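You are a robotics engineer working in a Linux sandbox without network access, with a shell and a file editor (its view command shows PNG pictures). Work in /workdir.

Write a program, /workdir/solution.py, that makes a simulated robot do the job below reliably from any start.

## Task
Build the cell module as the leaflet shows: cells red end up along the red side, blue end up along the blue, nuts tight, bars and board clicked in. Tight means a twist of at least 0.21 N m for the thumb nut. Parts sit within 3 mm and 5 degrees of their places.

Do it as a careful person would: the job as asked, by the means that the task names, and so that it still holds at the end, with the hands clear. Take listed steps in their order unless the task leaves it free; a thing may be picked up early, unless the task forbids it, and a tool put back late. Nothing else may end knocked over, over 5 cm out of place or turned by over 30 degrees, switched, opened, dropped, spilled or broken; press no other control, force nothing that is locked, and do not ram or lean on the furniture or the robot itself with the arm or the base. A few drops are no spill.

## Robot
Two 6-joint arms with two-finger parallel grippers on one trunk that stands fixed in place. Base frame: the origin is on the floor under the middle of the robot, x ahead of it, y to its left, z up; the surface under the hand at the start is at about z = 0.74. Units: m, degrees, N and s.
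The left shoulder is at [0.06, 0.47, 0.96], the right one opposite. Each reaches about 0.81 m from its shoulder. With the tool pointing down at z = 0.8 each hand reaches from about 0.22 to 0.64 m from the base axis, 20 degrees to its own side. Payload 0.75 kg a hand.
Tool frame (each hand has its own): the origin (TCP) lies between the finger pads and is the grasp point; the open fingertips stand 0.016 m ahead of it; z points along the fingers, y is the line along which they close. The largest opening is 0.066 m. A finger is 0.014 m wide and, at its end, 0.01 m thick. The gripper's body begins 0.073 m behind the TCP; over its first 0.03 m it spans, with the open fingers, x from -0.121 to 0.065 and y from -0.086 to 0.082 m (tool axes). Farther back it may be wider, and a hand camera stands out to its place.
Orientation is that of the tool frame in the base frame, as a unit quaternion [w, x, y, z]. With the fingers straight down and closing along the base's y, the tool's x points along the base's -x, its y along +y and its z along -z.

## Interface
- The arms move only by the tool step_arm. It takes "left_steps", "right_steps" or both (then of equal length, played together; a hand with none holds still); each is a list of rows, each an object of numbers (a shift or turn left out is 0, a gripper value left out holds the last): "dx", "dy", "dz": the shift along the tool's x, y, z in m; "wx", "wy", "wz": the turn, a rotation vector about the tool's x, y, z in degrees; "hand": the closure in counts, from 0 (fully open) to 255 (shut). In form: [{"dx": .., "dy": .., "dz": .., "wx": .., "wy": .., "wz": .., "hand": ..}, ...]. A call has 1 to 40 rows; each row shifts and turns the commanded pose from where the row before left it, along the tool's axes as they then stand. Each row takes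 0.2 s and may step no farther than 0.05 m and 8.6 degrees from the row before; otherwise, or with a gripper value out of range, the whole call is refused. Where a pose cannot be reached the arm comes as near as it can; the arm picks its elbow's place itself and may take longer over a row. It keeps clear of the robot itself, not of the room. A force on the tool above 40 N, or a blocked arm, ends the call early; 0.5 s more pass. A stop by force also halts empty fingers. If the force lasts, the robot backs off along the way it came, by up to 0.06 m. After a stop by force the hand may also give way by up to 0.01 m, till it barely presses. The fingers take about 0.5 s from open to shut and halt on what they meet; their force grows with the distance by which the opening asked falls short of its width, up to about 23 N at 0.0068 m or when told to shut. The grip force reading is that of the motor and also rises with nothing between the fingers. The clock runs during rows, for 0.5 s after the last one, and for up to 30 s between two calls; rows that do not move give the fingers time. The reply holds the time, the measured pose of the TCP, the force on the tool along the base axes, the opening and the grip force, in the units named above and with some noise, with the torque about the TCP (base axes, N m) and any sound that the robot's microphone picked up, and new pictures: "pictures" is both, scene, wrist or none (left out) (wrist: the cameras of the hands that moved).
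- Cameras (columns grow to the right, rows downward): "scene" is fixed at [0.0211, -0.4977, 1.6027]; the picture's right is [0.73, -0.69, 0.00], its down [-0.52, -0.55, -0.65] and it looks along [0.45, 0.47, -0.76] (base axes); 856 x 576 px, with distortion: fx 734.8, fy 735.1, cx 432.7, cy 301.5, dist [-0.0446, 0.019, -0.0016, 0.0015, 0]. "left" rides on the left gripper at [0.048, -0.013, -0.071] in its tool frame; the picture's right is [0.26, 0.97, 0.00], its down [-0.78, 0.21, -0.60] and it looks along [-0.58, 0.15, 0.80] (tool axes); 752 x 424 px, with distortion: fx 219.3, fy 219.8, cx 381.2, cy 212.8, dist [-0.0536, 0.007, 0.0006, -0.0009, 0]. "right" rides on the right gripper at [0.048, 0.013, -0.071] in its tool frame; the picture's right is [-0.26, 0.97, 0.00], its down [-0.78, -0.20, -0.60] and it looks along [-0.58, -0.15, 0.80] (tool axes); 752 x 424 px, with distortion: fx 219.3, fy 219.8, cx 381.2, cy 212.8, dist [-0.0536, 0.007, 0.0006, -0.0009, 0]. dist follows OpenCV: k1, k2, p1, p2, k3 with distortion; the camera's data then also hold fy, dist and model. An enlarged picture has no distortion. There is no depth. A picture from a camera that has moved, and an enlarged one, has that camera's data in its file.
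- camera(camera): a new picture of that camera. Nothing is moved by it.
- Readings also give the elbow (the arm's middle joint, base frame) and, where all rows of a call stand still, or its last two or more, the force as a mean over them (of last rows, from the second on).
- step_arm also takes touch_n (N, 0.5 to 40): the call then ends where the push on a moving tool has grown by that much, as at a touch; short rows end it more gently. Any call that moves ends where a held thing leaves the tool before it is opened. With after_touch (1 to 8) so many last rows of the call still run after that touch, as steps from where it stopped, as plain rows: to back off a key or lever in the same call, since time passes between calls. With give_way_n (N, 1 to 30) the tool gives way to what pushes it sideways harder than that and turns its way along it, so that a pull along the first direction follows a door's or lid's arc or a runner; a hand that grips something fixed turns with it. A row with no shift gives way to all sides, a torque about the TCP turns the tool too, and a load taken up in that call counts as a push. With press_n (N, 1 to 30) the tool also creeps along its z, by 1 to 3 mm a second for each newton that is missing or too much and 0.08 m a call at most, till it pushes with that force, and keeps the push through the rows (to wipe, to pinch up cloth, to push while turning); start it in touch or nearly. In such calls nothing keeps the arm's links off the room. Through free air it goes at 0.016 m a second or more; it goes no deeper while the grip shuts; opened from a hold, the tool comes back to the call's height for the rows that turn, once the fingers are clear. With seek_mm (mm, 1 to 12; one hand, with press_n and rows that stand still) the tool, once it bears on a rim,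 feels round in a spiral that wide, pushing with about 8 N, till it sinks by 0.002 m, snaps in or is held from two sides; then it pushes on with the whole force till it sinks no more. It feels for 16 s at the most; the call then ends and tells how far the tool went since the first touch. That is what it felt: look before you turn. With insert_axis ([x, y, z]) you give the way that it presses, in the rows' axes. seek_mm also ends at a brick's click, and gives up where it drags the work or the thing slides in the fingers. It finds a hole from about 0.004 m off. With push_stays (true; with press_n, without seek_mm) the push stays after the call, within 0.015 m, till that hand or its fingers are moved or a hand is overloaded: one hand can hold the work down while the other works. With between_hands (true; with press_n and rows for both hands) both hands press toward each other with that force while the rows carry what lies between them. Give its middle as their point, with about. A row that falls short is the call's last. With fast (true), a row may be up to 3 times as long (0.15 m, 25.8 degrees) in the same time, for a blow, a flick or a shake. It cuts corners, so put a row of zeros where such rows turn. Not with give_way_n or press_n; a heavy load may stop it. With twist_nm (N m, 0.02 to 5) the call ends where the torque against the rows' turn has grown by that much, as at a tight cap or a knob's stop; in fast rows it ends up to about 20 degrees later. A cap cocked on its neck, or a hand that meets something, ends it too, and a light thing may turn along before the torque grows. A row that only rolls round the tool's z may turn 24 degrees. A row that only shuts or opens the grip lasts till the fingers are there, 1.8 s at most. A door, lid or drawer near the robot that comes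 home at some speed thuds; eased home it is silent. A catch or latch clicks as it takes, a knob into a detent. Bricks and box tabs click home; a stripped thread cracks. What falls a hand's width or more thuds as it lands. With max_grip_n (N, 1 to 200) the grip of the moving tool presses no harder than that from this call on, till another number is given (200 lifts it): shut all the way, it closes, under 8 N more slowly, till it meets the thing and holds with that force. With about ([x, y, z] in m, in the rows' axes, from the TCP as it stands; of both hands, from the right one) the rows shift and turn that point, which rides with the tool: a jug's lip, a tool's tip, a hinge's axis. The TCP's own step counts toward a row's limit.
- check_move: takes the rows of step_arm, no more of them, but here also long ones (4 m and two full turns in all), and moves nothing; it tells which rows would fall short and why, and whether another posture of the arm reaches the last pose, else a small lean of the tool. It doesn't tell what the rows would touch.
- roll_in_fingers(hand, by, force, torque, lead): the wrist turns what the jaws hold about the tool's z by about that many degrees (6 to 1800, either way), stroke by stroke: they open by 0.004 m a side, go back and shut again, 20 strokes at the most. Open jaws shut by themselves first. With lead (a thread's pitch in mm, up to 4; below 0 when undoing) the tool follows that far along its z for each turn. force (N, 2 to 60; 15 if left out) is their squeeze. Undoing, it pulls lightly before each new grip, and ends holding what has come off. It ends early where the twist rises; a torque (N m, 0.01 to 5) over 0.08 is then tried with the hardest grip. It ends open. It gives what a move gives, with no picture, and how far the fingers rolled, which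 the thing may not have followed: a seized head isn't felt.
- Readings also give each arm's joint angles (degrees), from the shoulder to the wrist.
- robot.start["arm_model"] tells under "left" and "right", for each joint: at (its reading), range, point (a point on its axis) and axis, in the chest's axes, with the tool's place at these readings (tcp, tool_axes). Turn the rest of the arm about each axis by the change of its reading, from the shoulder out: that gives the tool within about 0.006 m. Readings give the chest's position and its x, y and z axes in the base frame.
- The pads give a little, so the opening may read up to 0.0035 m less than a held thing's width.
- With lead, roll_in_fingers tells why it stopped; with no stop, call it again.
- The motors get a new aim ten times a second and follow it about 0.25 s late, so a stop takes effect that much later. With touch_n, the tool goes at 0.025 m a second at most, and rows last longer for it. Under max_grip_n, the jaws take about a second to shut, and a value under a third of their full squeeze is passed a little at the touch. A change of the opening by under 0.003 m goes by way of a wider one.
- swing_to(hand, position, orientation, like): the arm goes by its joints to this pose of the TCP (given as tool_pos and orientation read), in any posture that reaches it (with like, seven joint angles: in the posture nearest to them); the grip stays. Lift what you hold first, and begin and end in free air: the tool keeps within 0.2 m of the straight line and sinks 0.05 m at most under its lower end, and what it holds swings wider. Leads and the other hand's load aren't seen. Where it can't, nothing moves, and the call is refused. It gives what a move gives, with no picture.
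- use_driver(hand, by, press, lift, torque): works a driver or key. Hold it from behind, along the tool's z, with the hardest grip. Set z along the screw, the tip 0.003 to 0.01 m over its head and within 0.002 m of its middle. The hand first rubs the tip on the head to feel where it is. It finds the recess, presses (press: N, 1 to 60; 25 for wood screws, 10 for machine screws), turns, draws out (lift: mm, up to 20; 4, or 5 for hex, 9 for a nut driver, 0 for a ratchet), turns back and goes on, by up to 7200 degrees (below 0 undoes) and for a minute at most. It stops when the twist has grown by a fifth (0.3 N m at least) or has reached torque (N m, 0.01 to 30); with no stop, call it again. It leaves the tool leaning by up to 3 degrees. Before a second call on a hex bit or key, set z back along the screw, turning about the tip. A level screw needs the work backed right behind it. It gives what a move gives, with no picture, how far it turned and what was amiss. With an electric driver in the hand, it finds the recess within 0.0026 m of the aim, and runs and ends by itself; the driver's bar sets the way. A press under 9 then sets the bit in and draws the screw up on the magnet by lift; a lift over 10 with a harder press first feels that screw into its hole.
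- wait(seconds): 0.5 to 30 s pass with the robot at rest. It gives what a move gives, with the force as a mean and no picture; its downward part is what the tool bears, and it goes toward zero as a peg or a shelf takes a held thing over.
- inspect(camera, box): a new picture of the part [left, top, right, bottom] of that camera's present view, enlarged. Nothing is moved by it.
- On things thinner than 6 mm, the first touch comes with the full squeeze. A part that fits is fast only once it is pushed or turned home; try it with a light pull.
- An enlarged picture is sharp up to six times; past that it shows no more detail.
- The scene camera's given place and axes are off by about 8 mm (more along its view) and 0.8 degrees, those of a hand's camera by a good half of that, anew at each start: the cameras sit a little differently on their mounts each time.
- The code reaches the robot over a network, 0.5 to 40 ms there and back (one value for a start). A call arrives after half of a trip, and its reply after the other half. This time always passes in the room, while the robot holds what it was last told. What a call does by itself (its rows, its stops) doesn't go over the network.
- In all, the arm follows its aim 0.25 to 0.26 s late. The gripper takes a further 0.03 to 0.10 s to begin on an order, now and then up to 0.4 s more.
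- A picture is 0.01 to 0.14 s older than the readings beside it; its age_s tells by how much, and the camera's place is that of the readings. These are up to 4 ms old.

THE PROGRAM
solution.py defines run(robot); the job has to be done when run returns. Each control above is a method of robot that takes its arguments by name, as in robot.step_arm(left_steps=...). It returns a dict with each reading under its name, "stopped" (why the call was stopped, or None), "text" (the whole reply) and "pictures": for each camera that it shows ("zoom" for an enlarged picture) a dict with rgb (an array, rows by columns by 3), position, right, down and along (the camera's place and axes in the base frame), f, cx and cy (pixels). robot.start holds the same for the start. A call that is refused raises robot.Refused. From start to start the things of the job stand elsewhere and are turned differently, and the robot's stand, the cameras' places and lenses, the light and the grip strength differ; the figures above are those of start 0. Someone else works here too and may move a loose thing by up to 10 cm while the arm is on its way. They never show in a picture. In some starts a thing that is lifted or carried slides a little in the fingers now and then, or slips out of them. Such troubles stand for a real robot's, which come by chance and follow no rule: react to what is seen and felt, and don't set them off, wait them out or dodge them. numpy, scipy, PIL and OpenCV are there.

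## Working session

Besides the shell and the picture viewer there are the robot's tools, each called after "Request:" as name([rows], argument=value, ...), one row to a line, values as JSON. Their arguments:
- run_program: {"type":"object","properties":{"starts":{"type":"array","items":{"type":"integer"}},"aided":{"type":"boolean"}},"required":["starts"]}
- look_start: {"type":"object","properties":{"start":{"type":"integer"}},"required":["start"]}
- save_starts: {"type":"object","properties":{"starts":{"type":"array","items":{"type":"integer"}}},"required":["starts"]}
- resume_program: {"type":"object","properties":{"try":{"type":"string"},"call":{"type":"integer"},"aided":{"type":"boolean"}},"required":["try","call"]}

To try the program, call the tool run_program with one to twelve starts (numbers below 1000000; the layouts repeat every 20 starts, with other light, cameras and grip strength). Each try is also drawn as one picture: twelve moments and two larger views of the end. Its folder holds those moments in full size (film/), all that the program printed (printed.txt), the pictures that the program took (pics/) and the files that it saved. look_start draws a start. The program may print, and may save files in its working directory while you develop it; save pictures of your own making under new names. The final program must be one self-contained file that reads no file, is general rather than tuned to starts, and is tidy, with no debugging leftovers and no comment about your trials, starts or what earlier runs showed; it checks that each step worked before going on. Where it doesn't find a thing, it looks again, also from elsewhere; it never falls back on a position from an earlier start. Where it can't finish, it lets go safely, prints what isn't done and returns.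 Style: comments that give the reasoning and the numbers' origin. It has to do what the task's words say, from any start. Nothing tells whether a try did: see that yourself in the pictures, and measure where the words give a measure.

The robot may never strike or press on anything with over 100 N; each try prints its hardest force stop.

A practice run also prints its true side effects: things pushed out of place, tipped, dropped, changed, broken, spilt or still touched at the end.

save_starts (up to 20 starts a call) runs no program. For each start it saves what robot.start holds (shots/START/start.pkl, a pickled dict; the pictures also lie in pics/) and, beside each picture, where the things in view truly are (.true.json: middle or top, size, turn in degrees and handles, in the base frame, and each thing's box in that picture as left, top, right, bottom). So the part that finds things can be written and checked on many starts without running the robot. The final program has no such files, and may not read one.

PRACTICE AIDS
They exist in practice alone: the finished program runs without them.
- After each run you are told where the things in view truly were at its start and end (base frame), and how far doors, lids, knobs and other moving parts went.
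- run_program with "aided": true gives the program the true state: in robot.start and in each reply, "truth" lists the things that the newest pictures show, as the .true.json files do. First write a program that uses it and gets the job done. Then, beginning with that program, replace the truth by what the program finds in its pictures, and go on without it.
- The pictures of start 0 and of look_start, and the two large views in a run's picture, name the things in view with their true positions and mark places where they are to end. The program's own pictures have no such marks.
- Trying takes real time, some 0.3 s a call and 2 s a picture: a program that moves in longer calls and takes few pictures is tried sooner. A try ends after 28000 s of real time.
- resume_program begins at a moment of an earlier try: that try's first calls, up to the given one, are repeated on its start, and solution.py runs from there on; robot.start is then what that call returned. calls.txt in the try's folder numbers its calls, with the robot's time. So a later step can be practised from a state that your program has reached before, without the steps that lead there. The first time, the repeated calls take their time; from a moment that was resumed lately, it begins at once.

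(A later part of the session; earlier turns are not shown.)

```bash
cd /workdir; cat src/p1_geom.py src/p2_shapes.py
```

```text
import functools
import itertools

import cv2
import numpy as np
from scipy.spatial.transform import Rotation

cv2.setNumThreads(1)
MM = 1e-3
DEG = np.pi / 180
TABLE = 0.74
EYE = np.eye(3)
UP = EYE[2]
inv = np.linalg.inv
norm = np.linalg.norm


# ---------------------------------------------------------------- poses

def turn(vector):
    return cv2.Rodrigues(np.asarray(vector, float))[0]


def turn_of(matrix):
    return Rotation.from_matrix(matrix).as_rotvec()


def rx(a):
    return turn([a, 0, 0])


def ry(a):
    return turn([0, a, 0])


def rz(a):
    return turn([0, 0, a])


def pose(rotation=EYE, place=(0, 0, 0)):
    m = np.eye(4)
    m[:3, :3], m[:3, 3] = rotation, place
    return m


def shift(x=0.0, y=0.0, z=0.0):
    return pose(EYE, (x, y, z))


def apply(m, points):
    return np.asarray(points) @ m[:3, :3].T + m[:3, 3]


def nudged(m, d):
    """Pose m shifted by d[:3] and turned by d[3:] about its own origin, in the outer axes."""
    return pose(turn(d[3:]) @ m[:3, :3], m[:3, 3] + d[:3])


def gap(a, b):
    """The nudge that takes pose b to pose a."""
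    return np.r_[a[:3, 3] - b[:3, 3], turn_of(a[:3, :3] @ b[:3, :3].T)]


def yaw_of(m):
    return np.arctan2(m[1, 0], m[0, 0])


def first(entry):
    return entry[0]


def wrap(a):
    return (a + np.pi) % (2 * np.pi) - np.pi


def unit(v):
    return v / np.maximum(norm(v, axis=-1, keepdims=True), 1e-12)


def spread(*sigmas):
    return np.diag(np.square(sigmas))


def root(covariance):
    values, vectors = np.linalg.eigh(covariance)
    return vectors * np.sqrt(np.maximum(values, 0))


def carry(lever):
    """Takes a nudge of a rigid body about one point to the same nudge about a point lever away."""
    m = np.eye(6)
    m[:3, 3:] = np.cross(EYE, lever).T
    return m


def both(rotation):
    return np.kron(np.eye(2), rotation)


# ---------------------------------------------------------------- shapes of the parts

WOOD, RED, BLUE, GOLD, GREEN, PAD, BLACK, SLATE, GREY, METAL, WHITE, COPPER, DOT, HIDDEN = range(14)


class Shape:
    """A part as boxes (colour, x0, x1, y0, y1, z0, z1), upright cylinders (colour, x, y, r, z0, z1)
    and bores (x, y, r, z0, z1) through them, all given in mm, with its origin under its middle."""

    def __init__(self, boxes=(), cylinders=(), bores=()):
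        boxes = np.array(boxes, float).reshape(-1, 7)
        cylinders = np.array(cylinders, float).reshape(-1, 6)
        self.colours = np.r_[boxes[:, 0], cylinders[:, 0]].astype(int)
        self.low = np.minimum(boxes[:, 1::2], boxes[:, 2::2]) * MM
        self.high = np.maximum(boxes[:, 1::2], boxes[:, 2::2]) * MM
        self.cylinders = cylinders[:, 1:] * MM
        self.bores = np.array(bores, float).reshape(-1, 5) * MM
        self.points, self.tangents, self.tints = self._edges()
        self.skin = self.edges_from((1, 0.3, 0))[0]
        self.middle = (self.points.min(0) + self.points.max(0)) / 2
        self.radius = norm(self.points - self.middle, axis=1).max() + MM

    def _edges(self):
        points, tangents, tints = [], [], []
        for low, high, colour in zip(self.low, self.high, self.colours):
            for axis in range(3):
                n = int(np.clip((high[axis] - low[axis]) / (3 * MM), 2, 24))
                for ends in itertools.product((low, high), repeat=2):
                    p = np.empty((n, 3))
                    p[:, axis] = low[axis] + (high[axis] - low[axis]) * (np.arange(n) + 0.5) / n
                    for k in (0, 1):
                        p[:, (axis + 1 + k) % 3] = ends[k][(axis + 1 + k) % 3]
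                    points.append(p)
                    tangents.append(np.tile(EYE[axis], (n, 1)))
                    tints += [colour] * n
        colours = [*self.colours[len(self.low):], *[METAL] * len(self.bores)]
        for (x, y, r, z0, z1), colour in zip(np.r_[self.cylinders, self.bores], colours):
            a = np.linspace(0, 2 * np.pi, 28 if r > 8 * MM else 12, endpoint=False) + 0.1
            for z in (z0, z1) if z1 - z0 > 0.5 * MM else (z1,):
                points.append(np.c_[x + r * np.cos(a), y + r * np.sin(a), z + 0 * a])
                tangents.append(np.c_[-np.sin(a), np.cos(a), 0 * a])
                tints += [colour] * len(a)
        return np.concatenate(points), np.concatenate(tangents), np.array(tints)

    def edges_from(self, eye):
        """Points and tangents on the fixed edges and on the cylinders' outlines as seen from eye."""
        points, tangents = [self.points], [self.tangents]
        for x, y, r, z0, z1 in self.cylinders:
            away = np.hypot(eye[0] - x, eye[1] - y)
            n = int((z1 - z0) / (2.5 * MM))
            if n and away > 1.05 * r:
                z = z0 + (z1 - z0) * (np.arange(n) + 0.5) / n
                for side in (-1, 1):
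                    a = np.arctan2(eye[1] - y, eye[0] - x) + side * np.arccos(r / away)
                    points.append(np.c_[x + r * np.cos(a) + 0 * z, y + r * np.sin(a) + 0 * z, z])
                    tangents.append(np.tile(UP, (n, 1)))
        return np.concatenate(points), np.concatenate(tangents)

    @staticmethod
    def _span_in_cylinders(rows, eye, rays):
        ox, oy = eye[0] - rows[:, 0], eye[1] - rows[:, 1]
        a = rays[:, :1] ** 2 + rays[:, 1:2] ** 2
        b = rays[:, :1] * ox + rays[:, 1:2] * oy
        root = np.sqrt(np.maximum(b * b - a * (ox * ox + oy * oy - rows[:, 2] ** 2), 0))
        t0, t1 = (rows[:, 3] - eye[2]) / rays[:, 2:], (rows[:, 4] - eye[2]) / rays[:, 2:]
        return (np.maximum((-b - root) / a, np.minimum(t0, t1)),
                np.minimum((-b + root) / a, np.maximum(t0, t1)))

    def cast(self, eye, rays):
        """Distance (inf for a miss) and colour of the first surface along each unit ray."""
        rays = np.where(np.abs(rays) < 1e-7, 1e-7, rays)
        enter, leave = self._span_in_cylinders(self.cylinders, eye, rays)
        if len(self.low):
            t0, t1 = (self.low - eye) / rays[:, None], (self.high - eye) / rays[:, None]
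            enter = np.c_[np.minimum(t0, t1).max(2), enter]
            leave = np.c_[np.maximum(t0, t1).min(2), leave]
        for start, end in zip(*(t.T for t in self._span_in_cylinders(self.bores, eye, rays))):
            k = np.flatnonzero(end > start)
            inside = (enter[k] > start[k, None] - 1e-6) & (enter[k] < end[k, None])
            enter[k] = np.where(inside, end[k, None], enter[k])
        enter[(enter > leave - 1e-7) | (enter < 0)] = np.inf
        nearest = enter.argmin(1)
        return enter[np.arange(len(rays)), nearest], self.colours[nearest]

    def distance(self, points):
        """How far each point lies outside the part (bores count as solid)."""
        p = points[:, None]
        c = self.cylinders
        to_boxes = norm(np.maximum(np.maximum(self.low - p, p - self.high), 0), axis=2)
        to_cylinders = np.hypot(np.maximum(norm(p[..., :2] - c[:, :2], axis=2) - c[:, 2], 0),
                                np.maximum(np.maximum(c[:, 3] - p[..., 2], p[..., 2] - c[:, 4]), 0))
        return np.c_[to_boxes, to_cylinders].min(1)


SIDES = (-1, 1)
POLES = ((-1, RED), (1, BLUE))
SOCKETS_X, SOCKETS_Y, STUDS_X, FRAMES_Y, DOT_PITCH = (-39, -13, 13, 39), 24, 70, 27.5, 13.33


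def bar_shape(colour):
    return Shape([(COPPER, -50, 50, -7, 7, 0, 3), (colour, -50, 50, -7, 7, 3, 10.4)],
                 [(colour, 0, 0, 6.4, 10.4, 25.6), (COPPER, 0, 0, 2.6, 25.6, 30.5)])


# Sizes as measured on enlarged pictures of the parts. The holders have their red side at -y.
SHAPES = {
    "holder": Shape(
        [(METAL, -85, 85, -45, 45, 0, 5.7)]
        + [(BLACK, -52, 52, s * 10.4, s * 38, 5.7, 18.8) for s in SIDES]
        + [(BLACK, s * 50.5, s * 56, -10.4, 10.4, 5.7, 18.8) for s in SIDES]
        + [(c, -52, 52, s * 38, s * 44.5, 5.7, 18.8) for s, c in POLES],
        [(METAL, s * STUDS_X, 0, 3.9, 5.7, 96) for s in SIDES],
        [(x, s * SOCKETS_Y, 11, 5.7, 18.8) for s in SIDES for x in SOCKETS_X]),
    "top": Shape(
        [(WHITE, -57.6, 57.6, -38.8, 38.8, 8, 12.9), (HIDDEN, -52, 52, -37.3, 37.3, 0, 8),
         (WHITE, -82, 82, -14, 14, 8, 12.9), (WHITE, -25, 25, -6.8, 6.8, 12.9, 31.6),
         (HIDDEN, -20.8, 20.8, -2.2, 2.2, 31.6, 31.7)]
        + [(c, -53.4, 53.4, s * y, s * (y + 3), 12.9, 17.7) for s, c in POLES for y in (17, 35)]
        + [(c, t * 50.4, t * 53.4, s * 20, s * 35, 12.9, 17.7) for s, c in POLES for t in SIDES],
        [], [(s * STUDS_X, 0, 4.5, 8, 12.9) for s in SIDES]),
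    "rack": Shape([(SLATE, -100, 100, -55, 55, 0, 21.7)], [],
                  [(x, s * 27.5, 11.7, 5, 21.7) for x in (-75, -25, 25, 75) for s in SIDES]),
    # An A3 card; it is known by the plan of the module that is printed at its lower right.
    "leaflet": Shape(
        [(HIDDEN, -210, 210, 0, 299, -3, 0), (WHITE, 12, 186, 4, 84, 0, 0.05), (GREY, 34, 164, 10, 77, 0, 0.1),
         (RED, 60, 138.5, 11, 30, 0, 0.2), (BLUE, 60, 138.5, 57, 76, 0, 0.2)],
        [(GOLD, x, 43.5, 12, 0, 0.2) for x in (46.8, 151.8)]),
    # The strip's bevels and upright faces mirror what is near: the pads, and lower down the table.
    "strip": Shape(
        [(WOOD, -50, 50, -10, 10, 0, 18), (HIDDEN, -50, 50, -10, 10, 18, 43), (METAL, -49, 49, -9, 9, 43, 44)]
        + [(PAD, -48, 48, s * 10, s * 12.4, 18, 39.8) for s in SIDES],
        [(DOT, i * DOT_PITCH, 0, 3.4, 44, 44.1) for i in range(-3, 4)]),
    "red bar": bar_shape(RED),
    "blue bar": bar_shape(BLUE),
    "board": Shape([(GREEN, -20, 20, -2, 2, 0, 35.3), (HIDDEN, -8, 8, -3.7, 3.7, 9, 28.3)]),
    "stand": Shape([(SLATE, -34, 34, -20, 20, 0, 4.9)]
                   + [(SLATE, -26, 26, s * 2.5, s * 8, 4.9, 15) for s in SIDES]
                   + [(SLATE, s * 20.5, s * 26, -2.5, 2.5, 4.9, 15) for s in SIDES]),
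    "nut": Shape([], [(GOLD, 0, 0, 15.2, 5.4, 18.4), (HIDDEN, 0, 0, 12, 0, 5.4),
                      (HIDDEN, 0, 0, 4.5, 18.4, 18.5)]),
    "cell": Shape([], [(BLUE, 0, 0, 10.35, 0.3, 13.2), (GREY, 0, 0, 10.35, 13.2, 56.5), (RED, 0, 0, 10.35, 56.5, 69.7),
                       (METAL, 0, 0, 4.6, 69.7, 69.8), (METAL, 0, 0, 7, 0.2, 0.3)]),
}
# From nearby, a cell's bare chamfers show as well.
CLOSE_UPS = {"cell": Shape([], [
    (BLUE, 0, 0, 10.45, 1, 13.2), (GREY, 0, 0, 10.45, 13.2, 56.5), (RED, 0, 0, 10.45, 56.5, 69),
    (GREY, 0, 0, 10.4, 0.8, 69.2), (GREY, 0, 0, 9.85, 0.3, 69.7),
    (BLUE, 0, 0, 9.2, 0, 0.3), (GREY, 0, 0, 7, -0.1, 0), (RED, 0, 0, 9.2, 69.7, 70), (GREY, 0, 0, 4.6, 70, 70.1)])}
# Rows of like features also fit one place along.
PITCHES = {"strip": DOT_PITCH * MM}
COUNTS = {kind: {"cell": 8, "nut": 2}.get(kind, 1) for kind in SHAPES}
ROUND = ("cell", "nut")
CELL_LENGTH = 70 * MM
RACK_FLOOR = 5 * MM
BACKDROP = Shape([(GREY, -900, 900, -900, 900, 0, 1)])
COLLAR = Shape([(SLATE, -30, 30, -15, 15, 0, 15)])


def lying(rotation, height):
    return pose(rotation, (0, 0, height * MM))


# The ways a part can rest on the table, the one in which it is laid out first, each with the colour
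# that gives it away and a point (mm, in the part's frame) where that colour shows from above.
RESTS = {
    "leaflet": [(lying(rx(60 * DEG), 2), BLUE, (99, 66, 0))],
    "holder": [(shift(), RED, (0, -41, 19))],
    "top": [(shift(), RED, (0, -36, 18))],
    "rack": [(shift(), SLATE, (0, 0, 22))],
    "strip": [(shift(), PAD, (0, 11, 36)), (lying(rx(90 * DEG), 11), PAD, (0, 12, 28))],
    "red bar": [(shift(), RED, (25, 0, 10)), (lying(rx(90 * DEG), 7), RED, (25, 7, 7))],
    "blue bar": [(shift(), BLUE, (25, 0, 10)), (lying(rx(90 * DEG), 7), BLUE, (25, 7, 7))],
    "board": [(lying(EYE, 6), GREEN, (14, 0, 33)), (lying(rx(90 * DEG), 3.5), GREEN, (14, 2, 18))],
    "nut": [(shift(), GOLD, (0, 0, 18)), (lying(rx(180 * DEG), 18.5), GOLD, (0, 0, 5))],
    "cell": [(shift(), RED, (0, 0, 68)), (lying(rx(180 * DEG), 70), BLUE, (0, 0, 2)),
             (lying(rx(90 * DEG), 10.5), RED, (0, 8, 63))],
}
```

```bash
cd /workdir; cat src/p3_view.py src/p4_kin.py
```

```text
# ---------------------------------------------------------------- pictures

# Each colour as a mean and a spread of (log red/green, log blue/green, log brightness), all taken
# against the bare table in the same picture, which cancels exposure and colour cast.
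LOOKS = np.array([
    [0.00, 0.00, -0.12, 0.03, 0.035, 0.24],   # WOOD
    [0.82, 0.05, -0.58, 0.25, 0.10, 0.38],    # RED
    [-0.35, 0.56, -0.60, 0.16, 0.13, 0.38],   # BLUE
    [0.11, -0.58, -0.28, 0.10, 0.16, 0.40],   # GOLD
    [-0.61, -0.33, -1.10, 0.16, 0.16, 0.35],  # GREEN
    [-0.25, 0.25, -0.48, 0.06, 0.07, 0.28],   # PAD
    [-0.04, 0.14, -1.35, 0.09, 0.11, 0.38],   # BLACK
    [-0.05, 0.15, -0.80, 0.06, 0.07, 0.32],   # SLATE
    [-0.05, 0.14, -0.72, 0.06, 0.07, 0.36],   # GREY
    [-0.06, 0.13, 0.02, 0.06, 0.07, 0.35],    # METAL
    [-0.05, 0.10, 0.08, 0.05, 0.05, 0.20],    # WHITE
    [0.32, -0.18, -0.50, 0.18, 0.16, 0.40],   # COPPER
    [-0.04, 0.13, -0.85, 0.08, 0.10, 0.30],   # DOT
    [0.00, 0.00, 0.00, 1.00, 1.00, 1.00],     # HIDDEN: shaded recesses, never matched
], np.float32)
_CONTRAST = norm((LOOKS[:, None, :3] - LOOKS[:, :3]) / np.hypot(LOOKS[:, None, 3:], LOOKS[:, 3:]), axis=2)
DISTINCT = _CONTRAST > 1.3
DISTINCT[HIDDEN] = DISTINCT[:, HIDDEN] = False


def features(rgb):
    logs = np.log(np.maximum(rgb, 0) + 0.06)
    return np.stack([logs[..., 0] - logs[..., 1], logs[..., 2] - logs[..., 1],
                     np.log(np.maximum(rgb.mean(-1), 0) + 0.06) - 0.058], -1)


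def unlikeness(feats, colours):
    look = LOOKS[colours]
    return np.square((feats - look[..., :3]) / look[..., 3:]).sum(-1)


def likeness(feats, colours):
    """1 for a pixel that looks just like the colour, 0.5 at about three spreads from it."""
    return 1 / (1 + np.square(unlikeness(feats, colours) / 9))


class View:
    """One picture as a pinhole camera that stands where the map has the hand's camera."""

    def __init__(self, picture, camera):
        self.camera, self.pose = camera, camera.pose
        self.f, self.centre = picture["f"], np.array([picture["cx"], picture["cy"]])
        self.rgb = np.asarray(picture["rgb"])
        self.size = np.array(self.rgb.shape[1::-1])
        self.free = np.ones(self.rgb.shape[:2], np.uint8)
        if picture.get("dist") is not None:
            k = np.array([[self.f, 0, self.centre[0]], [0, self.f, self.centre[1]], [0, 0, 1]])
            lens = k.copy()
            lens[1, 1] = picture["fy"]
            maps = cv2.initUndistortRectifyMap(lens, np.asarray(picture["dist"], float), None, k,
                                               tuple(self.size), cv2.CV_32FC1)
            self.rgb = cv2.remap(self.rgb, *maps, cv2.INTER_CUBIC)
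        self.wood = np.ones(3, np.float32)
        self.maps, self.backdrop = {}, []

    @property
    def eye(self):
        return self.pose[:3, 3]

    def depth(self, points):
        return (points - self.eye) @ self.pose[:3, 2]

    def scale(self, point):
        """Pixels to the metre at this point."""
        return self.f / max(self.depth(point), 0.03)

    def project(self, points):
        local = (np.asarray(points) - self.eye) @ self.pose[:3, :3]
        return self.centre + self.f * local[..., :2] / np.maximum(local[..., 2:], 5 * MM)

    def rays(self, pixels):
        flat = (np.asarray(pixels) - self.centre) / self.f
        return unit(np.concatenate([flat, np.ones(flat.shape[:-1] + (1,))], -1) @ self.pose[:3, :3].T)

    def onto(self, pixels, height):
        rays = self.rays(pixels)
        return self.eye + rays * (height - self.eye[2]) / np.minimum(rays[..., 2:], -1e-3)

    def shows(self, pixels):
        at = np.clip(np.rint(pixels), 0, self.size - 1).astype(int)
        inside = ((pixels > 2) & (pixels < self.size - 3)).all(-1)
        return inside & (self.free[at[..., 1], at[..., 0]] > 0)

    def sees(self, points):
        return self.shows(self.project(points)) & (self.depth(points) > 0.02)

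    def colours(self, pixels):
        """Colours at a 2-D array of pixels, relative to the table's."""
        at = np.ascontiguousarray(pixels, np.float32)
        return cv2.remap(self.rgb, at, None, cv2.INTER_LINEAR, borderMode=cv2.BORDER_REPLICATE) / self.wood

    def rate(self, points, colours, blur):
        """How much the picture, blurred by so many pixels, has these colours at these points.
        What it doesn't show counts as undecided."""
        if not self.maps:
            small = cv2.resize(self.rgb, None, fx=0.5, fy=0.5, interpolation=cv2.INTER_AREA)
            feats = features(small / self.wood)
            off = np.stack([unlikeness(feats, c) for c in range(HIDDEN)], -1)
            maps = np.exp((off.min(-1, keepdims=True) - off) / 8) / (1 + np.square(off / 12))
            maps[cv2.resize(self.free, small.shape[1::-1], interpolation=cv2.INTER_NEAREST) == 0] = 0.3
            maps[[0, -1]] = maps[:, [0, -1]] = 0.3
            self.maps[0] = maps
        level = int(np.clip(np.rint(np.log2(max(blur, 1))), 0, 3))
        if level not in self.maps:
            widened = cv2.dilate(self.maps[0], cv2.getStructuringElement(cv2.MORPH_ELLIPSE, (2 * level + 1,) * 2))
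            self.maps[level] = cv2.GaussianBlur(widened, (0, 0), 2 ** level / 2.5)
        maps = self.maps[level]
        at = np.clip(self.project(points) / 2 + 0.25, 0, np.array(maps.shape[1::-1]) - 1).astype(np.int32)
        return maps[at[..., 1], at[..., 0], colours]

    def mask(self, points):
        """Rule out the pixels behind the convex hull of these points."""
        pixels = np.clip(self.project(points), -2e4, 2e4)
        cv2.fillConvexPoly(self.free, cv2.convexHull(np.rint(pixels).astype(np.int32)), 0)

    def balance(self, fallback):
        """Take the table's colour from the warm, bright pixels that look at the work area."""
        grid = np.stack(np.meshgrid(*(np.arange(4, n - 4, 6) for n in self.size)), -1).reshape(-1, 2)
        spot = self.onto(grid, TABLE)
        keep = self.shows(grid) & (np.abs(spot[:, :2] - [0.46, 0]) < [0.24, 0.58]).all(1)
        rgb = self.rgb[grid[keep, 1], grid[keep, 0]].astype(np.float32) + 1
        red, blue = rgb[:, 0] / rgb[:, 1], rgb[:, 2] / rgb[:, 1]
        rgb = rgb[(red > 0.98) & (red < 1.3) & (blue > 0.65) & (blue < 0.96) & (rgb[:, 1] > 70)]
        enough = len(rgb) > 150
        self.wood = np.median(rgb[rgb[:, 1] >= np.percentile(rgb[:, 1], 40)], 0) if enough else fallback
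        return self.wood


class Solid:
    """A shape at a pose."""

    def __init__(self, shape, where):
        self.shape, self.pose = shape, where

    @property
    def middle(self):
        return apply(self.pose, self.shape.middle)

    def distance(self, points):
        return self.shape.distance(apply(inv(self.pose), points))


def first_hits(solids, eye, rays):
    """Distance and colour of what each ray meets first; the table is taken to lie behind all."""
    depth, colour = np.full(len(rays), np.inf), np.full(len(rays), WOOD)
    for solid in solids:
        to = solid.middle - eye
        k = np.flatnonzero(np.square(rays @ to) > to @ to - solid.shape.radius ** 2)
        if len(k):
            d, c = solid.shape.cast(apply(inv(solid.pose), eye), rays[k] @ solid.pose[:3, :3])
            nearer = d < depth[k]
            depth[k[nearer]], colour[k[nearer]] = d[nearer], c[nearer]
    return depth, colour


class Outline:
    """The visible edges of one solid that have a clearly different colour on either side."""

    def __init__(self, view, solid, others):
        self.view, self.solid = view, solid
        points, tangents = solid.shape.edges_from(apply(inv(solid.pose), view.eye))
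        world = apply(solid.pose, points)
        # Faces seen at a grazing angle mirror the table, so edges that run away from the eye are left out.
        facing = np.abs((unit(world - view.eye) @ solid.pose[:3, :3] * tangents).sum(1)) < 0.93
        k = np.flatnonzero(view.sees(world) & facing)
        depth = first_hits([solid] + others, view.eye, unit(world[k] - view.eye))[0]
        k = k[depth > norm(world[k] - view.eye, axis=1) - 0.6 * MM]
        pixels = view.project(world[k])
        along = unit(view.project(world[k] + 0.1 * MM * tangents[k] @ solid.pose[:3, :3].T) - pixels)
        normals = np.c_[along[:, 1], -along[:, 0]]
        probes = pixels[:, None] + np.array([-2.6, -0.5, 0.5, 2.6])[:, None] * normals[:, None]
        seen = first_hits([solid] + others, view.eye, view.rays(probes.reshape(-1, 2)))[1].reshape(-1, 4)
        good = (seen[:, 0] == seen[:, 1]) & (seen[:, 2] == seen[:, 3]) & DISTINCT[seen[:, 1], seen[:, 2]]
        self.points, self.normals, self.colours = points[k[good]], normals[good], seen[good, 1:3]
        self.found, self.weights = pixels[good], np.zeros(good.sum())

    def match(self, reach):
        """Seek each edge along its normal, up to reach pixels from where it should lie."""
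        view = self.view
        pixels = view.project(apply(self.solid.pose, self.points))
        steps = np.arange(-reach - 3, reach + 4)
        line = pixels[:, None] + steps[:, None] * self.normals[:, None]
        along = self.normals[:, None, ::-1] * [0.7, -0.7]
        rgb = (view.colours(line + along) + view.colours(line - along)) / 2
        before, after = features((rgb[:, :-6] + rgb[:, 1:-5]) / 2), features((rgb[:, 5:-1] + rgb[:, 6:]) / 2)
        a, b = self.colours[:, :1], self.colours[:, 1:]
        # What should be table may as well be floor, shadow or an arm, so it need not look like wood.
        fits = (np.maximum(likeness(before, a), 0.4 * (a == WOOD))
                * np.maximum(likeness(after, b), 0.4 * (b == WOOD)))
        scale = np.hypot(LOOKS[a, 3:], LOOKS[b, 3:])
        wanted = (LOOKS[b, :3] - LOOKS[a, :3]) / scale
        change = ((after - before) / scale * wanted).sum(-1) / np.square(wanted).sum(-1)
        steep = norm(rgb[:, 4:-2] - rgb[:, 2:-4], axis=2)
        score = fits * np.clip(change / 0.7, 0, 1) * np.minimum(steep / 0.12, 1) * view.shows(line[:, 3:-3])
        best = (score * (1 + 0.3 * np.sqrt(steep)) / (1 + 0.5 * np.square(steps[3:-3] / reach))).argmax(1)
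        rows = np.arange(len(pixels))
        near = rgb[rows[:, None], best[:, None] + np.arange(7)] ** GAMMA
        slope = np.square(np.maximum((np.diff(near, axis=1) * (near[:, 5:6] - near[:, 1:2])).sum(-1), 0))
        offset = steps[best] + slope @ (np.arange(6) + 0.5) / (slope.sum(1) + 1e-12)
        self.found = pixels + offset[:, None] * self.normals
        self.weights = np.where(score[rows, best] > 0.2, score[rows, best], 0)

    def misses(self):
        """Pixel error of each edge, with its derivatives by a nudge of the solid."""
        view = self.view
        world = apply(self.solid.pose, self.points)
        pixels = view.project(world)
        slant = ((pixels - view.centre) * self.normals).sum(1)
        grad = np.c_[view.f * self.normals, -slant] @ view.pose[:3, :3].T / view.depth(world)[:, None]
        return (((self.found - pixels) * self.normals).sum(1),
                np.c_[grad, np.cross(world - self.solid.pose[:3, 3], grad)])

    def agreement(self):
        """The share of the edges that were found within 1.5 pixels or about half a millimetre."""
        if not len(self.points):
            return 0.0
        near = max(1.5, 0.55 * MM * self.view.scale(apply(self.solid.pose, self.points.mean(0))))
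        return np.mean((self.weights > 0) & (np.abs(self.misses()[0]) < near))


GAMMA = 1.0
FEWEST_EDGES = 12


def fit(view, solid, doubt, others, outline_type=Outline, guess=None):
    """Move the solid within its doubt till its edges lie on the picture's.

    Returns the outline, and the picture's evidence on the nudge from the solid's first pose as an
    information matrix and vector."""
    home, basis = solid.pose, root(doubt)
    if guess is not None:
        x = np.linalg.lstsq(basis, gap(guess, home), rcond=None)[0]
    else:
        x = align(view, solid, basis, others) if outline_type is Outline else np.zeros(6)
    solid.pose = nudged(home, basis @ x)
    for reach in (8, 4, 3, 2) if outline_type is Outline else (40, 25, 14, 8, 4, 3, 2):
        if reach in (40, 8, 3):
            outline = outline_type(view, solid, others)
        if len(outline.points) < FEWEST_EDGES:
            return outline, np.zeros((6, 6)), np.zeros(6)
        outline.match(reach)
        for width in (0.6 * reach, 0.35 * reach, 0.25 * reach):
            miss, jacobian = outline.misses()
            w = outline.weights / (1 + np.square(miss / max(width, 0.6)))
            # Neighbouring edge points err alike, so a solid counts as 40 points at most.
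            w *= 40 / max(outline.weights.sum(), 40) / max(0.15 * reach, 0.45) ** 2
            information = jacobian.T @ (jacobian * w[:, None])
            evidence = jacobian.T @ (w * miss) + information @ basis @ x
            x = np.linalg.solve(np.eye(6) + basis.T @ information @ basis, basis.T @ evidence)
            solid.pose = nudged(home, basis @ x)
    return outline, information, evidence


class Swatches:
    """Some visible points well inside each colour of a solid and of the table round it."""

    def __init__(self, solid, others, eye, count, ground=True):
        rng = np.random.default_rng(0)
        edges = solid.shape.points[solid.shape.tints != HIDDEN]
        near = apply(solid.pose, edges[rng.integers(len(edges), size=400)])
        rays = unit(near + rng.normal(0, 5 * MM, near.shape) - eye)
        depth, colour = first_hits([solid], eye, rays)
        keep = (first_hits(others, eye, rays)[0] >= depth) & (colour != HIDDEN) & (ground | (colour != WOOD))
        depth = np.where(colour == WOOD, norm(near - eye, axis=1), depth)
        points, colour = (eye + rays * depth[:, None])[keep], colour[keep]
        # The vivid colours come in stripes only 3 mm wide; the others leave more room.
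        margin = np.where((colour >= RED) & (colour <= PAD), 0.7 * MM, 1.6 * MM)
        for step in (1, 1, 1), (1, -1, -1), (-1, 1, -1), (-1, -1, 1):
            colour[first_hits([solid], eye, unit(points + np.outer(margin, step) - eye))[1] != colour] = HIDDEN
        groups = [np.flatnonzero(colour == c)[:count] for c in range(HIDDEN) if (colour == c).sum() > 2]
        k = np.concatenate(groups + [np.zeros(0, int)])
        self.points, self.colours = points[k], colour[k]
        member = self.colours[:, None] == np.unique(self.colours)
        self.means = member / np.maximum(member.sum(0), 1)

    def score(self, rates):
        """Every colour has to be there, so their shares count by their geometric mean."""
        return np.exp(np.log(rates @ self.means + 0.02).sum(-1) / max(self.means.shape[1], 2))

    def merit(self, view):
        """The score over the points that a picture shows."""
        shown = view.sees(self.points)
        weights = self.means * shown[:, None]
        weights = weights[:, np.count_nonzero(weights, axis=0) > 2]
        shares = view.rate(self.points, self.colours, 1) @ weights / weights.sum(0)
        return np.exp(np.log(shares + 0.02).mean()) if len(shares) else 0.5


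def align(view, solid, basis, others):
    """Rough search by colour, for errors too large for the edges: it draws nudges from the doubt,
    keeps the best, and draws again round them. Returns the best in units of the basis."""
    rng = np.random.default_rng(0)
    mean, width = np.zeros(6), np.eye(6) * 1.2
    reach = (norm(basis[:3]) + solid.shape.radius * norm(basis[3:])) * view.scale(solid.middle)
    if reach < 3:
        return mean
    swatches = Swatches(solid, others, view.eye, 30)
    arms = (swatches.points - solid.pose[:3, 3]).T
    for blur, draws in ((4, 1500), (2, 500), (1, 400), (1, 300))[int(reach < 10):]:
        x = mean + rng.normal(size=(draws, 6)) @ width.T
        d = x @ basis.T
        moved = (Rotation.from_rotvec(d[:, 3:]).as_matrix() @ arms).transpose(0, 2, 1)
        score = swatches.score(view.rate(moved + solid.pose[:3, 3] + d[:, None, :3], swatches.colours, blur))
        best = x[np.argsort(0.006 * np.square(x).sum(1) - score)[:16]]
        mean = best[:4].mean(0) if blur < 4 else best[0]
        width = root(np.cov(best.T) * 0.7 + np.eye(6) * (blur / reach) ** 2)
    return mean


# ---------------------------------------------------------------- the arms' geometry

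# Read off robot.start["arm_model"]: each joint's axis, and its place in the frame of the one before.
AXES = (2, 1, 1, 2, 1, 2)
LINKS = ((0, 0, 0), (0, 0, 0), (0.05955, 0, 0.3), (0, 0, 0.2), (0, 0, 0.1), (0, 0, 0.1047))
HAND = 0.095
UPPER_ARM, FOREARM, WRIST_TO_TCP = np.hypot(0.05955, 0.3), 0.3, 0.1047 + HAND
ELBOW_CRANK = np.arctan2(0.05955, 0.3)
DOWN = np.diag([-1.0, 1.0, -1.0])
WIDEST = 0.066
# The fingertips' middle lies this far towards the camera from the tool's axis, as the pictures show.
FINGER_X = 3.4 * MM
HAND_BODY = list(itertools.product((-0.121, 0.065), (-0.086, 0.082), (-0.073, -0.2)))


def frames(q):
    """The frames of the six joints and of the tool, from the shoulder."""
    m, out = np.eye(4), []
    for angle, axis, link in zip(q, AXES, LINKS):
        m = m @ pose(turn(angle * EYE[axis]), link)
        out.append(m)
    return out + [m @ shift(z=HAND)]


def angles(tool):
    """The joint angles, elbow up, for tool poses given from the shoulder; nan beyond reach."""
    x, y, z = np.moveaxis(tool[..., :3, 3] - WRIST_TO_TCP * tool[..., :3, 2], -1, 0)
    cosine = (x * x + y * y + z * z - UPPER_ARM ** 2 - FOREARM ** 2) / (2 * UPPER_ARM * FOREARM)
    bend, swing = np.arccos(np.where(np.abs(cosine) <= 1, cosine, np.nan)), np.arctan2(y, x)
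    lift = np.arctan2(np.hypot(x, y), z) - np.arctan2(FOREARM * np.sin(bend), UPPER_ARM + FOREARM * cosine)
    sin, cos = np.sin(lift + bend), np.cos(lift + bend)
    forearm = np.stack([cos * np.cos(swing), cos * np.sin(swing), -sin, -np.sin(swing), np.cos(swing), 0 * sin,
                        sin * np.cos(swing), sin * np.sin(swing), cos], -1)
    w = forearm.reshape(forearm.shape[:-1] + (3, 3)) @ tool[..., :3, :3]
    return np.stack([swing, lift - ELBOW_CRANK, bend + ELBOW_CRANK, np.arctan2(w[..., 1, 2], w[..., 0, 2]),
                     np.arccos(np.clip(w[..., 2, 2], -1, 1)), np.arctan2(w[..., 2, 1], -w[..., 2, 0])], -1)


def jacobian(links, point):
    """The nudge at a point of the hand for a turn of each joint."""
    axes = np.array([m[:3, axis] for m, axis in zip(links, AXES)])
    return np.c_[np.cross(axes, point - np.array([m[:3, 3] for m in links[:6]])), axes].T


def finger_hulls(opening, margin):
    """Corners of convex pieces that cover the fingers: each a wedge with a knuckle on the camera's side."""
    hulls = []
    for side in SIDES:
        hulls.append([(FINGER_X + s * (5 * MM + margin + 0.23 * back), side * (opening / 2 + y), 0.016 - back)
                      for back in (-1.5 * margin, 0.075) for s in SIDES
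                      for y in (-0.75 * margin, MM + margin + 0.45 * max(back, 0))])
        hulls.append([(FINGER_X + x + margin, side * (opening / 2 + y), z) for y in (-0.5 * margin, 0.036)
                      for x, z in ((0.019, -0.028), (0.027, -0.04), (0.028, -0.06), (0, -0.07), (-0.03, -0.06))])
    return hulls


class FingerOutline(Outline):
    """The edges near the open fingertips that the hand's own camera sees against the table."""

    def __init__(self, view, solid, others):
        self.view, self.solid = view, solid
        back, across = np.linspace(2, 24, 12), np.linspace(-3.5, 3.5, 8)
        half = WIDEST / 2 / MM
        lines = []
        for side in SIDES:
            lines += [(np.c_[-5 - 0.21 * back, side * half + 0 * back, 15 - back], (-1, -side, 0)),
                      (np.c_[5 + 0.21 * back, side * (half + 1 + 0.39 * back), 15 - back], (1, side, 0.5)),
                      (np.c_[across, side * half + 0 * across, 15 + 0 * across], (0, -side, 0.3))]
        lines = [(line * MM + (FINGER_X, 0, 0), np.array(outward) * MM) for line, outward in lines]
        normals = []
        for line, outward in lines:
            begin, end, out = view.project(apply(solid.pose, [line[0], line[-1], line[0] + outward]))
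            normal = unit(end - begin)[::-1] * [1, -1]
            normals += [normal * np.sign(normal @ (out - begin))] * len(line)
        self.points, self.normals = np.concatenate([line for line, _ in lines]), np.array(normals)
        self.colours = np.tile([BLACK, WOOD], (len(normals), 1))
```

```bash
cd /workdir; cat src/p5_map.py src/p6_eye.py
```

```text
# ---------------------------------------------------------------- the map

class Body:
    """Anything that the map places: a pose in its parent's frame, with slots for that pose's error."""

    def __init__(self, parent, local):
        self.parent, self.local, self.slots = parent, local, None

    @property
    def pose(self):
        return self.local if self.parent is None else self.parent.pose @ self.local

    def correct(self, error):
        self.local = nudged(self.local, error)

    def leverage(self):
        """The nudge of this body for an error in each slot of the map."""
        rows, axes = np.zeros((6, Map.SLOTS)), EYE
        if self.parent is not None:
            above = self.parent.pose
            rows, axes = carry(self.pose[:3, 3] - above[:3, 3]) @ self.parent.leverage(), above[:3, :3]
        rows[:, self.slots] = both(axes)
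        return rows


class Chain(Body):
    """An arm. Its tool is not where the motors say: each joint is off by a fixed angle and by one
    that grows with the load on it, and the shoulder stands a little shifted and tilted."""

    # The task gives 2 to 6 degrees for the sum of them at the tool.
    DOUBT = spread(*[1.3 * DEG] * 3, *[2.5 * DEG] * 3, *[6 * MM] * 3, *[0.7 * DEG] * 2, 0.02, 0.02, 0.1, 0.1)

    def __init__(self, shoulder):
        super().__init__(None, np.eye(4))
        self.shoulder, self.errors, self.q = shoulder, np.zeros(15), np.zeros(6)

    def foot(self):
        return pose(turn([*self.errors[9:11], 0]), self.shoulder + self.errors[6:9])

    @staticmethod
    def load(q):
        """The lever of the hand's weight about the four joints that can bear it."""
        links = frames(q)
        return jacobian(links, apply(links[5], (-0.015, 0, 0)))[2, 1:5]

    def offsets(self, q):
        return self.errors[:6] + np.r_[0, self.errors[11:] * self.load(q), 0]

    def tool_at(self, q):
        return self.foot() @ frames(q + self.offsets(q))[-1]

    def angles_for(self, tool):
        q = angles(inv(self.foot()) @ tool)
        return None if np.isnan(q).any() else q - self.offsets(q - self.errors[:6])

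    def place(self, q):
        self.q, self.local = q, self.tool_at(q)

    def correct(self, error):
        self.errors = self.errors + error
        self.place(self.q)

    def leverage(self):
        foot, point = self.foot(), self.local[:3, 3]
        joints = jacobian([foot @ m for m in frames(self.q + self.offsets(self.q))], point)
        rows = np.zeros((6, Map.SLOTS))
        rows[:, self.slots] = np.c_[joints, carry(point - foot[:3, 3])[:, :5], joints[:, 1:5] * self.load(self.q)]
        return rows


class Part(Body, Solid):
    def __init__(self, kind, where):
        super().__init__(None, where)
        self.kind, self.shape = kind, SHAPES[kind]

    def snapshot(self):
        return Solid(self.shape, self.pose)


def flat_doubt(kind, sideways, turned):
    """The doubt of a part that rests on something level."""
    return spread(sideways, sideways, 0.2 * MM, 0.1 * DEG, 0.1 * DEG, turned)


UNSEEN, GONE, DOUBTFUL, THERE = range(4)


class Map:
    """One Kalman filter over both arms' errors, the cameras' mounts and the poses of all parts,
    so that every picture both calibrates the arm and places the parts that it shows."""

    SLOTS = 240
    AREA = np.array([[0.2, -0.64], [0.84, 0.64]])

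    def __init__(self):
        self.doubt = np.zeros((self.SLOTS, self.SLOTS))
        self.bodies, self.suspects, self.templates = [], [], {}

    def add(self, body, doubt):
        taken = [slot for b in self.bodies for slot in b.slots]
        body.slots = np.setdiff1d(np.arange(self.SLOTS), taken)[:len(doubt)]
        self.bodies.append(body)
        self.loosen(body, doubt, keep=0)
        return body

    def remove(self, body):
        self.bodies.remove(body)

    def loosen(self, body, doubt, keep=1.0):
        self.doubt[body.slots] *= keep
        self.doubt[:, body.slots] *= keep
        self.doubt[np.ix_(body.slots, body.slots)] += doubt

    def attach(self, part, parent, local, doubt):
        part.parent, part.local = parent, local
        self.loosen(part, doubt, keep=0)

    def parts(self, kind=None):
        found = [b for b in self.bodies if isinstance(b, Part) and kind in (None, b.kind) and b not in self.suspects]
        return sorted(found, key=lambda part: list(SHAPES).index(part.kind))

    def solids(self, but=()):
        return [part.snapshot() for part in self.parts() if part not in but]

    def between(self, body, camera):
        """Leverage on the pose of a body as a camera sees it."""
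        return body.leverage() - carry(body.pose[:3, 3] - camera.pose[:3, 3]) @ camera.leverage()

    def absorb(self, rows, information, evidence):
        cross = self.doubt @ rows.T
        gain = cross @ inv(np.eye(len(rows)) + information @ rows @ cross)
        error = gain @ evidence
        self.doubt -= gain @ information @ cross.T
        self.doubt = (self.doubt + self.doubt.T) / 2
        for body in self.bodies:
            body.correct(error[body.slots])

    def locate(self, view, part, new=False):
        """Fit one part to the picture and learn from it, if enough of its edges and colours agree.
        Says whether it is THERE, GONE, DOUBTFUL or, with too little of it in view, UNSEEN."""
        solid, rows = part.snapshot(), self.between(part, view.camera)
        others = view.backdrop or self.solids(but=[part])
        if view.scale(solid.middle) > 1.4 / MM:
            solid.shape = CLOSE_UPS.get(part.kind, part.shape)
        marks = apply(solid.pose, solid.shape.points[solid.shape.tints != HIDDEN][::3])
        screens = [p for p in self.parts() if p is not part and p.kind not in ("rack", "stand")]
        clear = first_hits(screens, view.eye, unit(marks - view.eye))[0] > norm(marks - view.eye, axis=1)
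        shown = (view.sees(marks) & clear).mean()
        if shown < (0.15 if not new else 0.6 if solid.shape.radius > 0.08 else 0.75):
            return UNSEEN
        leeway = spread(*[0.5 * MM] * 3, *[0.3 * DEG] * 3)
        outline, information, evidence = fit(view, solid, rows @ self.doubt @ rows.T + leeway, others)
        if len(outline.points) < FEWEST_EDGES:
            return UNSEEN
        aliased = part.kind in PITCHES and part.parent is None and outline.agreement() < 0.95
        for slip in SIDES if aliased else ():
            along = shift(slip * PITCHES[part.kind])
            rival = Solid(solid.shape, part.pose @ along)
            result = fit(view, rival, rows @ self.doubt @ rows.T + leeway, others, guess=solid.pose @ along)
            if len(result[0].points) > 0.7 * len(outline.points) and result[0].agreement() > outline.agreement() + 0.05:
                (outline, information, evidence), solid = result, rival
                part.local = part.local @ along
                self.loosen(part, flat_doubt(part.kind, 5 * MM, DEG))
                break
        if new and any(p.distance(solid.middle[None])[0] < 4 * MM for p in screens):
            return UNSEEN
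        agreement, merit = outline.agreement(), Swatches(solid, others, view.eye, 30).merit(view)
        self.report(view, part, outline, agreement, shown, merit)
        strict = new or self.uncertainty(view, part) > 0.012
        if agreement + max(merit - 0.75, 0) < (0.75 if strict else 0.6) or merit < (0.55 if strict else 0.35):
            return UNSEEN if shown < 0.5 else GONE if agreement < 0.35 and merit < 0.4 else DOUBTFUL
        # The shapes are right to about 0.15 mm, which limits how well their size tells their distance.
        ray = solid.middle - view.eye
        blur = spread(*[0.1 * MM] * 3, *[0.15 * MM / solid.shape.radius] * 3)
        blur[:3, :3] += np.outer(ray, ray) * (0.2 * MM / solid.shape.radius) ** 2
        softer = inv(np.eye(6) + information @ blur * (400 if part.kind == "leaflet" else 1))
        self.absorb(rows, softer @ information, softer @ evidence)
        view.pose = view.camera.pose
        return THERE

    def report(self, *args):
        pass

    def uncertainty(self, view, part):
        rows = self.between(part, view.camera)[:2]
        return np.sqrt(np.trace(rows @ self.doubt @ rows.T))

    def template(self, kind, way, towards):
        """Swatches of a resting part, for the nearest of a few directions from which it may be seen."""
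        key = (kind, way, *towards)
        if key not in self.templates:
            solid = Solid(SHAPES[kind], RESTS[kind][way][0])
            eye = solid.middle + 0.4 * rz(towards[0] * 30 * DEG) @ ry(towards[1] * 15 * DEG) @ UP
            # A cell may stand in the rack, and the board in its stand, which hide their feet.
            housed = way == 0 and kind in ("cell", "board")
            cover = [Solid(COLLAR, shift())] if housed else []
            self.templates[key] = Swatches(solid, cover, eye, 36 if kind == "rack" else 16, ground=not housed)
        return self.templates[key]

    def guesses(self, view, kind, way):
        """Poses at which the picture has the colours of this kind of part, the best first."""
        rest, colour, key = RESTS[kind][way]
        key = apply(rest, np.array(key) * MM)
        upright = kind in ROUND and abs(rest[2, 2]) > 0.9
        step = (8 if kind == "rack" else 2 if upright else 4) * MM
        spots = np.stack(np.meshgrid(*(np.arange(a, b, step) for a, b in self.AREA.T), TABLE + key[2]), -1)
        spots = spots[view.sees(spots)]
        blur = min(step, 3 * MM) * 0.8 * view.f / (view.eye[2] - TABLE)
        spots = spots[view.rate(spots, colour, blur) > 0.45]
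        depth, behind = first_hits(self.solids(), view.eye, unit(spots - view.eye))
        spots = spots[(depth > norm(spots - view.eye, axis=1) + 4 * MM) & (behind != colour) & (behind != HIDDEN)]
        to = unit(view.eye - spots)
        bins = np.rint(np.c_[np.arctan2(to[:, 1], to[:, 0]) / (30 * DEG), np.arccos(to[:, 2]) / (15 * DEG)])
        found = []
        for azimuth, slant in np.unique(bins, axis=0):
            here = spots[(bins == (azimuth, slant)).all(1)]
            for yaw in np.arange(0, 360, 360 if upright else 6):
                swatches, axes = self.template(kind, way, (round(azimuth - yaw / 30) % 12, slant)), rz(yaw * DEG)
                if colour not in swatches.colours:
                    continue
                points = here[:, None] + (swatches.points - key) @ axes.T
                scores = swatches.score(view.rate(points, swatches.colours, blur))
                found += [(scores[i], pose(axes, here[i] - axes @ key) @ rest)
                          for i in np.argsort(-scores)[:400 if upright else 4] if scores[i] > 0.45]
        kept = []
        for score, where in sorted(found, key=lambda guess: -guess[0]):
            middle = apply(where, SHAPES[kind].middle)
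            if all(norm(middle - other) > 0.018 for other in kept):
                kept.append(middle)
                yield score, where

    def discover(self, view, kind, fallen, unsettled):
        """Add the parts of this kind that the picture shows and the map lacks."""
        for way in range(len(RESTS[kind]) if fallen else min(len(RESTS[kind]), 1)):
            failures = 0
            for score, where in self.guesses(view, kind, way) if self.lacks(kind) else ():
                where = self.raised(kind, where, view)
                middle = apply(where, SHAPES[kind].middle)[None]
                if any(p.distance(middle)[0] < (0.04 if p in unsettled and p.kind == kind else 4 * MM)
                       for p in self.parts() if p.kind not in ("rack", "stand")):
                    continue
                part = self.add(Part(kind, where), flat_doubt(kind, 5 * MM, 4 * DEG))
                part.score = score
                self.tie(part, view)
                new = [part]
                if kind == "board" and way == 0 and self.lacks("stand"):
                    new.append(self.add(Part("stand", shift(z=-6 * MM)), flat_doubt("stand", MM, DEG)))
                    new[1].parent = part
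                if self.locate(view, part, new=True) == THERE:
                    for other in new[1:]:
                        self.rebase(other, None)
                else:
                    failures += 1
                    for body in new:
                        self.remove(body)
                if failures > 4 or not self.lacks(kind):
                    break

    def lacks(self, kind):
        return COUNTS[kind] - len(self.parts(kind))

    def rebase(self, part, parent):
        """Let a part ride with another parent, staying where it is and as well known as it is."""
        rows, where = part.leverage(), part.pose
        if parent is not None:
            rows = both(parent.pose[:3, :3].T) @ self.between(part, parent)
            where = inv(parent.pose) @ where
        part.parent, part.local = parent, where
        self.derive(part, rows, 0)

    def derive(self, part, rows, own):
        cross = rows @ self.doubt
        self.doubt[part.slots], self.doubt[:, part.slots] = cross, cross.T
        self.doubt[np.ix_(part.slots, part.slots)] = own + cross @ rows.T

    def tie(self, part, view):
        """A new part was placed through the camera, so it shares the camera's errors on the table."""
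        ray = part.pose[:3, 3] - view.eye
        onto = np.zeros((6, 6))
        onto[:3, :3], onto[5, 5] = EYE - np.outer(ray, UP) / ray[2], 1
        self.derive(part, onto @ carry(ray) @ view.camera.leverage(), self.doubt[np.ix_(part.slots, part.slots)])

    def raised(self, kind, where, view):
        """A cell that stands in the rack stands on its floor."""
        for rack in self.parts("rack") if kind == "cell" else ():
            if rack.distance(where[None, :3, 3])[0] < 2 * MM:
                ray = apply(where, (0, 0, CELL_LENGTH)) - view.eye
                return shift(*ray * RACK_FLOOR / ray[2]) @ where
        return where

    def study(self, view, fallen=False):
        """Check the known parts against a picture, large and unlike ones first, drop the loose ones
        that are gone, and add new ones. Returns the parts that it confirmed."""
        verdicts, tried = {}, {}
        for part in 2 * self.parts():
            unsure = self.uncertainty(view, part)
            # While the camera is unsure by a good part of the cells' spacing, one could pass for another.
            vague = unsure > 0.012 and part.kind in ("cell", "stand")
            if not (vague or verdicts.get(part) == THERE or unsure > 0.6 * tried.get(part, np.inf)):
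                verdicts[part], tried[part] = self.locate(view, part), unsure
        known = self.parts()
        unsettled = [part for part in known if self.uncertainty(view, part) > 0.008]
        # A part that doesn't fit stands aside, so that it can be found anew if it was shifted or misread.
        self.suspects = [part for part in known if verdicts.get(part) in (GONE, DOUBTFUL) and part.parent is None
                         and not any(other.parent is part for other in known)
                         and (part.kind not in ROUND or part not in unsettled)][:8]
        for kind in RESTS:
            self.discover(view, kind, fallen, unsettled)
        new = [part for part in self.parts() if part not in known]
        while self.suspects:
            part = self.suspects.pop()
            replaced = any(p.kind == part.kind and norm(p.middle - part.middle) < 0.02 for p in new)
            if replaced or self.lacks(part.kind) < 0 or verdicts[part] == GONE and part not in unsettled:
                self.remove(part)
        return new + [part for part in known if verdicts.get(part) == THERE]


# ---------------------------------------------------------------- an arm as the map knows it

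def pose_in(reply, side):
    return pose(Rotation.from_quat(np.roll(reply[side + "_orientation"], -1)).as_matrix(), reply[side + "_tool_pos"])


def camera_in(picture):
    axes = np.array([picture[k] for k in ("right", "down", "along")]).T
    return pose(Rotation.from_matrix(axes).as_matrix(), picture["position"])


class Limb:
    """Where an arm's tool and camera truly are, and what its camera shows."""

    # What the arm's model leaves unexplained; it changes as the posture does.
    SLACK = spread(*[0.6 * MM] * 3, *[0.15 * DEG] * 3)

    def __init__(self, start, world, side):
        self.world, self.side, self.other, self.offering = world, side, None, False
        self.shoulder = np.add(start["chest position"], start["arm_model"][side]["point"][1])
        self.chain = world.add(Chain(self.shoulder), Chain.DOUBT)
        self.tool = world.add(Body(self.chain, np.eye(4)), self.SLACK)
        self.mount = inv(pose_in(start, side)) @ camera_in(start["pictures"][side])
        self.camera = world.add(Body(self.tool, self.mount), spread(*[4 * MM] * 3, *[0.4 * DEG] * 3))
        self.opening, self.wood = start[side + "_grip_width"], np.array([190, 172, 145], np.float32)
        self.follow(pose_in(start, side))

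    def follow(self, reading):
        """Take over a tool pose as the motors read it."""
        q = angles(shift(*-self.shoulder) @ reading)
        keep = 0.95 * np.exp(-norm(q - self.chain.q) / 0.8)
        self.chain.place(q)
        self.tool.local = nudged(np.eye(4), keep * gap(self.tool.local, np.eye(4)))
        self.world.loosen(self.tool, (1 - keep ** 2) * self.SLACK, keep)

    def view_of(self, picture):
        """A picture of this hand's camera, placed by the readings that came with it."""
        self.follow(camera_in(picture) @ inv(self.mount))
        view = View(picture, self.camera)
        self.hide_hands(view)
        self.wood = view.balance(self.wood)
        return view

    def hide_hands(self, view):
        view.free[:] = 1
        for hull in finger_hulls(self.opening, 2 * MM):
            view.mask(apply(self.tool.pose, hull))
        # A hand that offers a cell lies behind it, and is as dull in colour as the room.
        if self.other.offering:
            view.backdrop = [Solid(BACKDROP, view.pose @ shift(z=view.depth(self.other.tool.pose[:3, 3]) + 0.05))]
        for hull in finger_hulls(self.other.opening, 2 * MM) + [HAND_BODY] * (not self.other.offering):
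            corners = apply(self.other.tool.pose, hull)
            if view.depth(corners).min() > 0.01:
                view.mask(corners)

    def find_mount(self, view):
        """Learn how the camera sits on the hand from where it sees the open fingertips."""
        view.free[:] = 1
        rows = self.world.between(self.tool, self.camera)
        doubt = rows @ self.world.doubt @ rows.T
        solid = Solid(None, self.tool.pose)
        outline, information, evidence = fit(view, solid, doubt, [], FingerOutline)
        self.world.report(view, None, outline, outline.agreement(), 1, 1)
        if outline.agreement() > 0.6:
            softer = inv(np.eye(6) + information @ spread(*[0.4 * MM] * 3, *[2 * DEG] * 3))
            self.world.absorb(rows, softer @ information, softer @ evidence)
            view.pose = self.camera.pose
        self.hide_hands(view)
```

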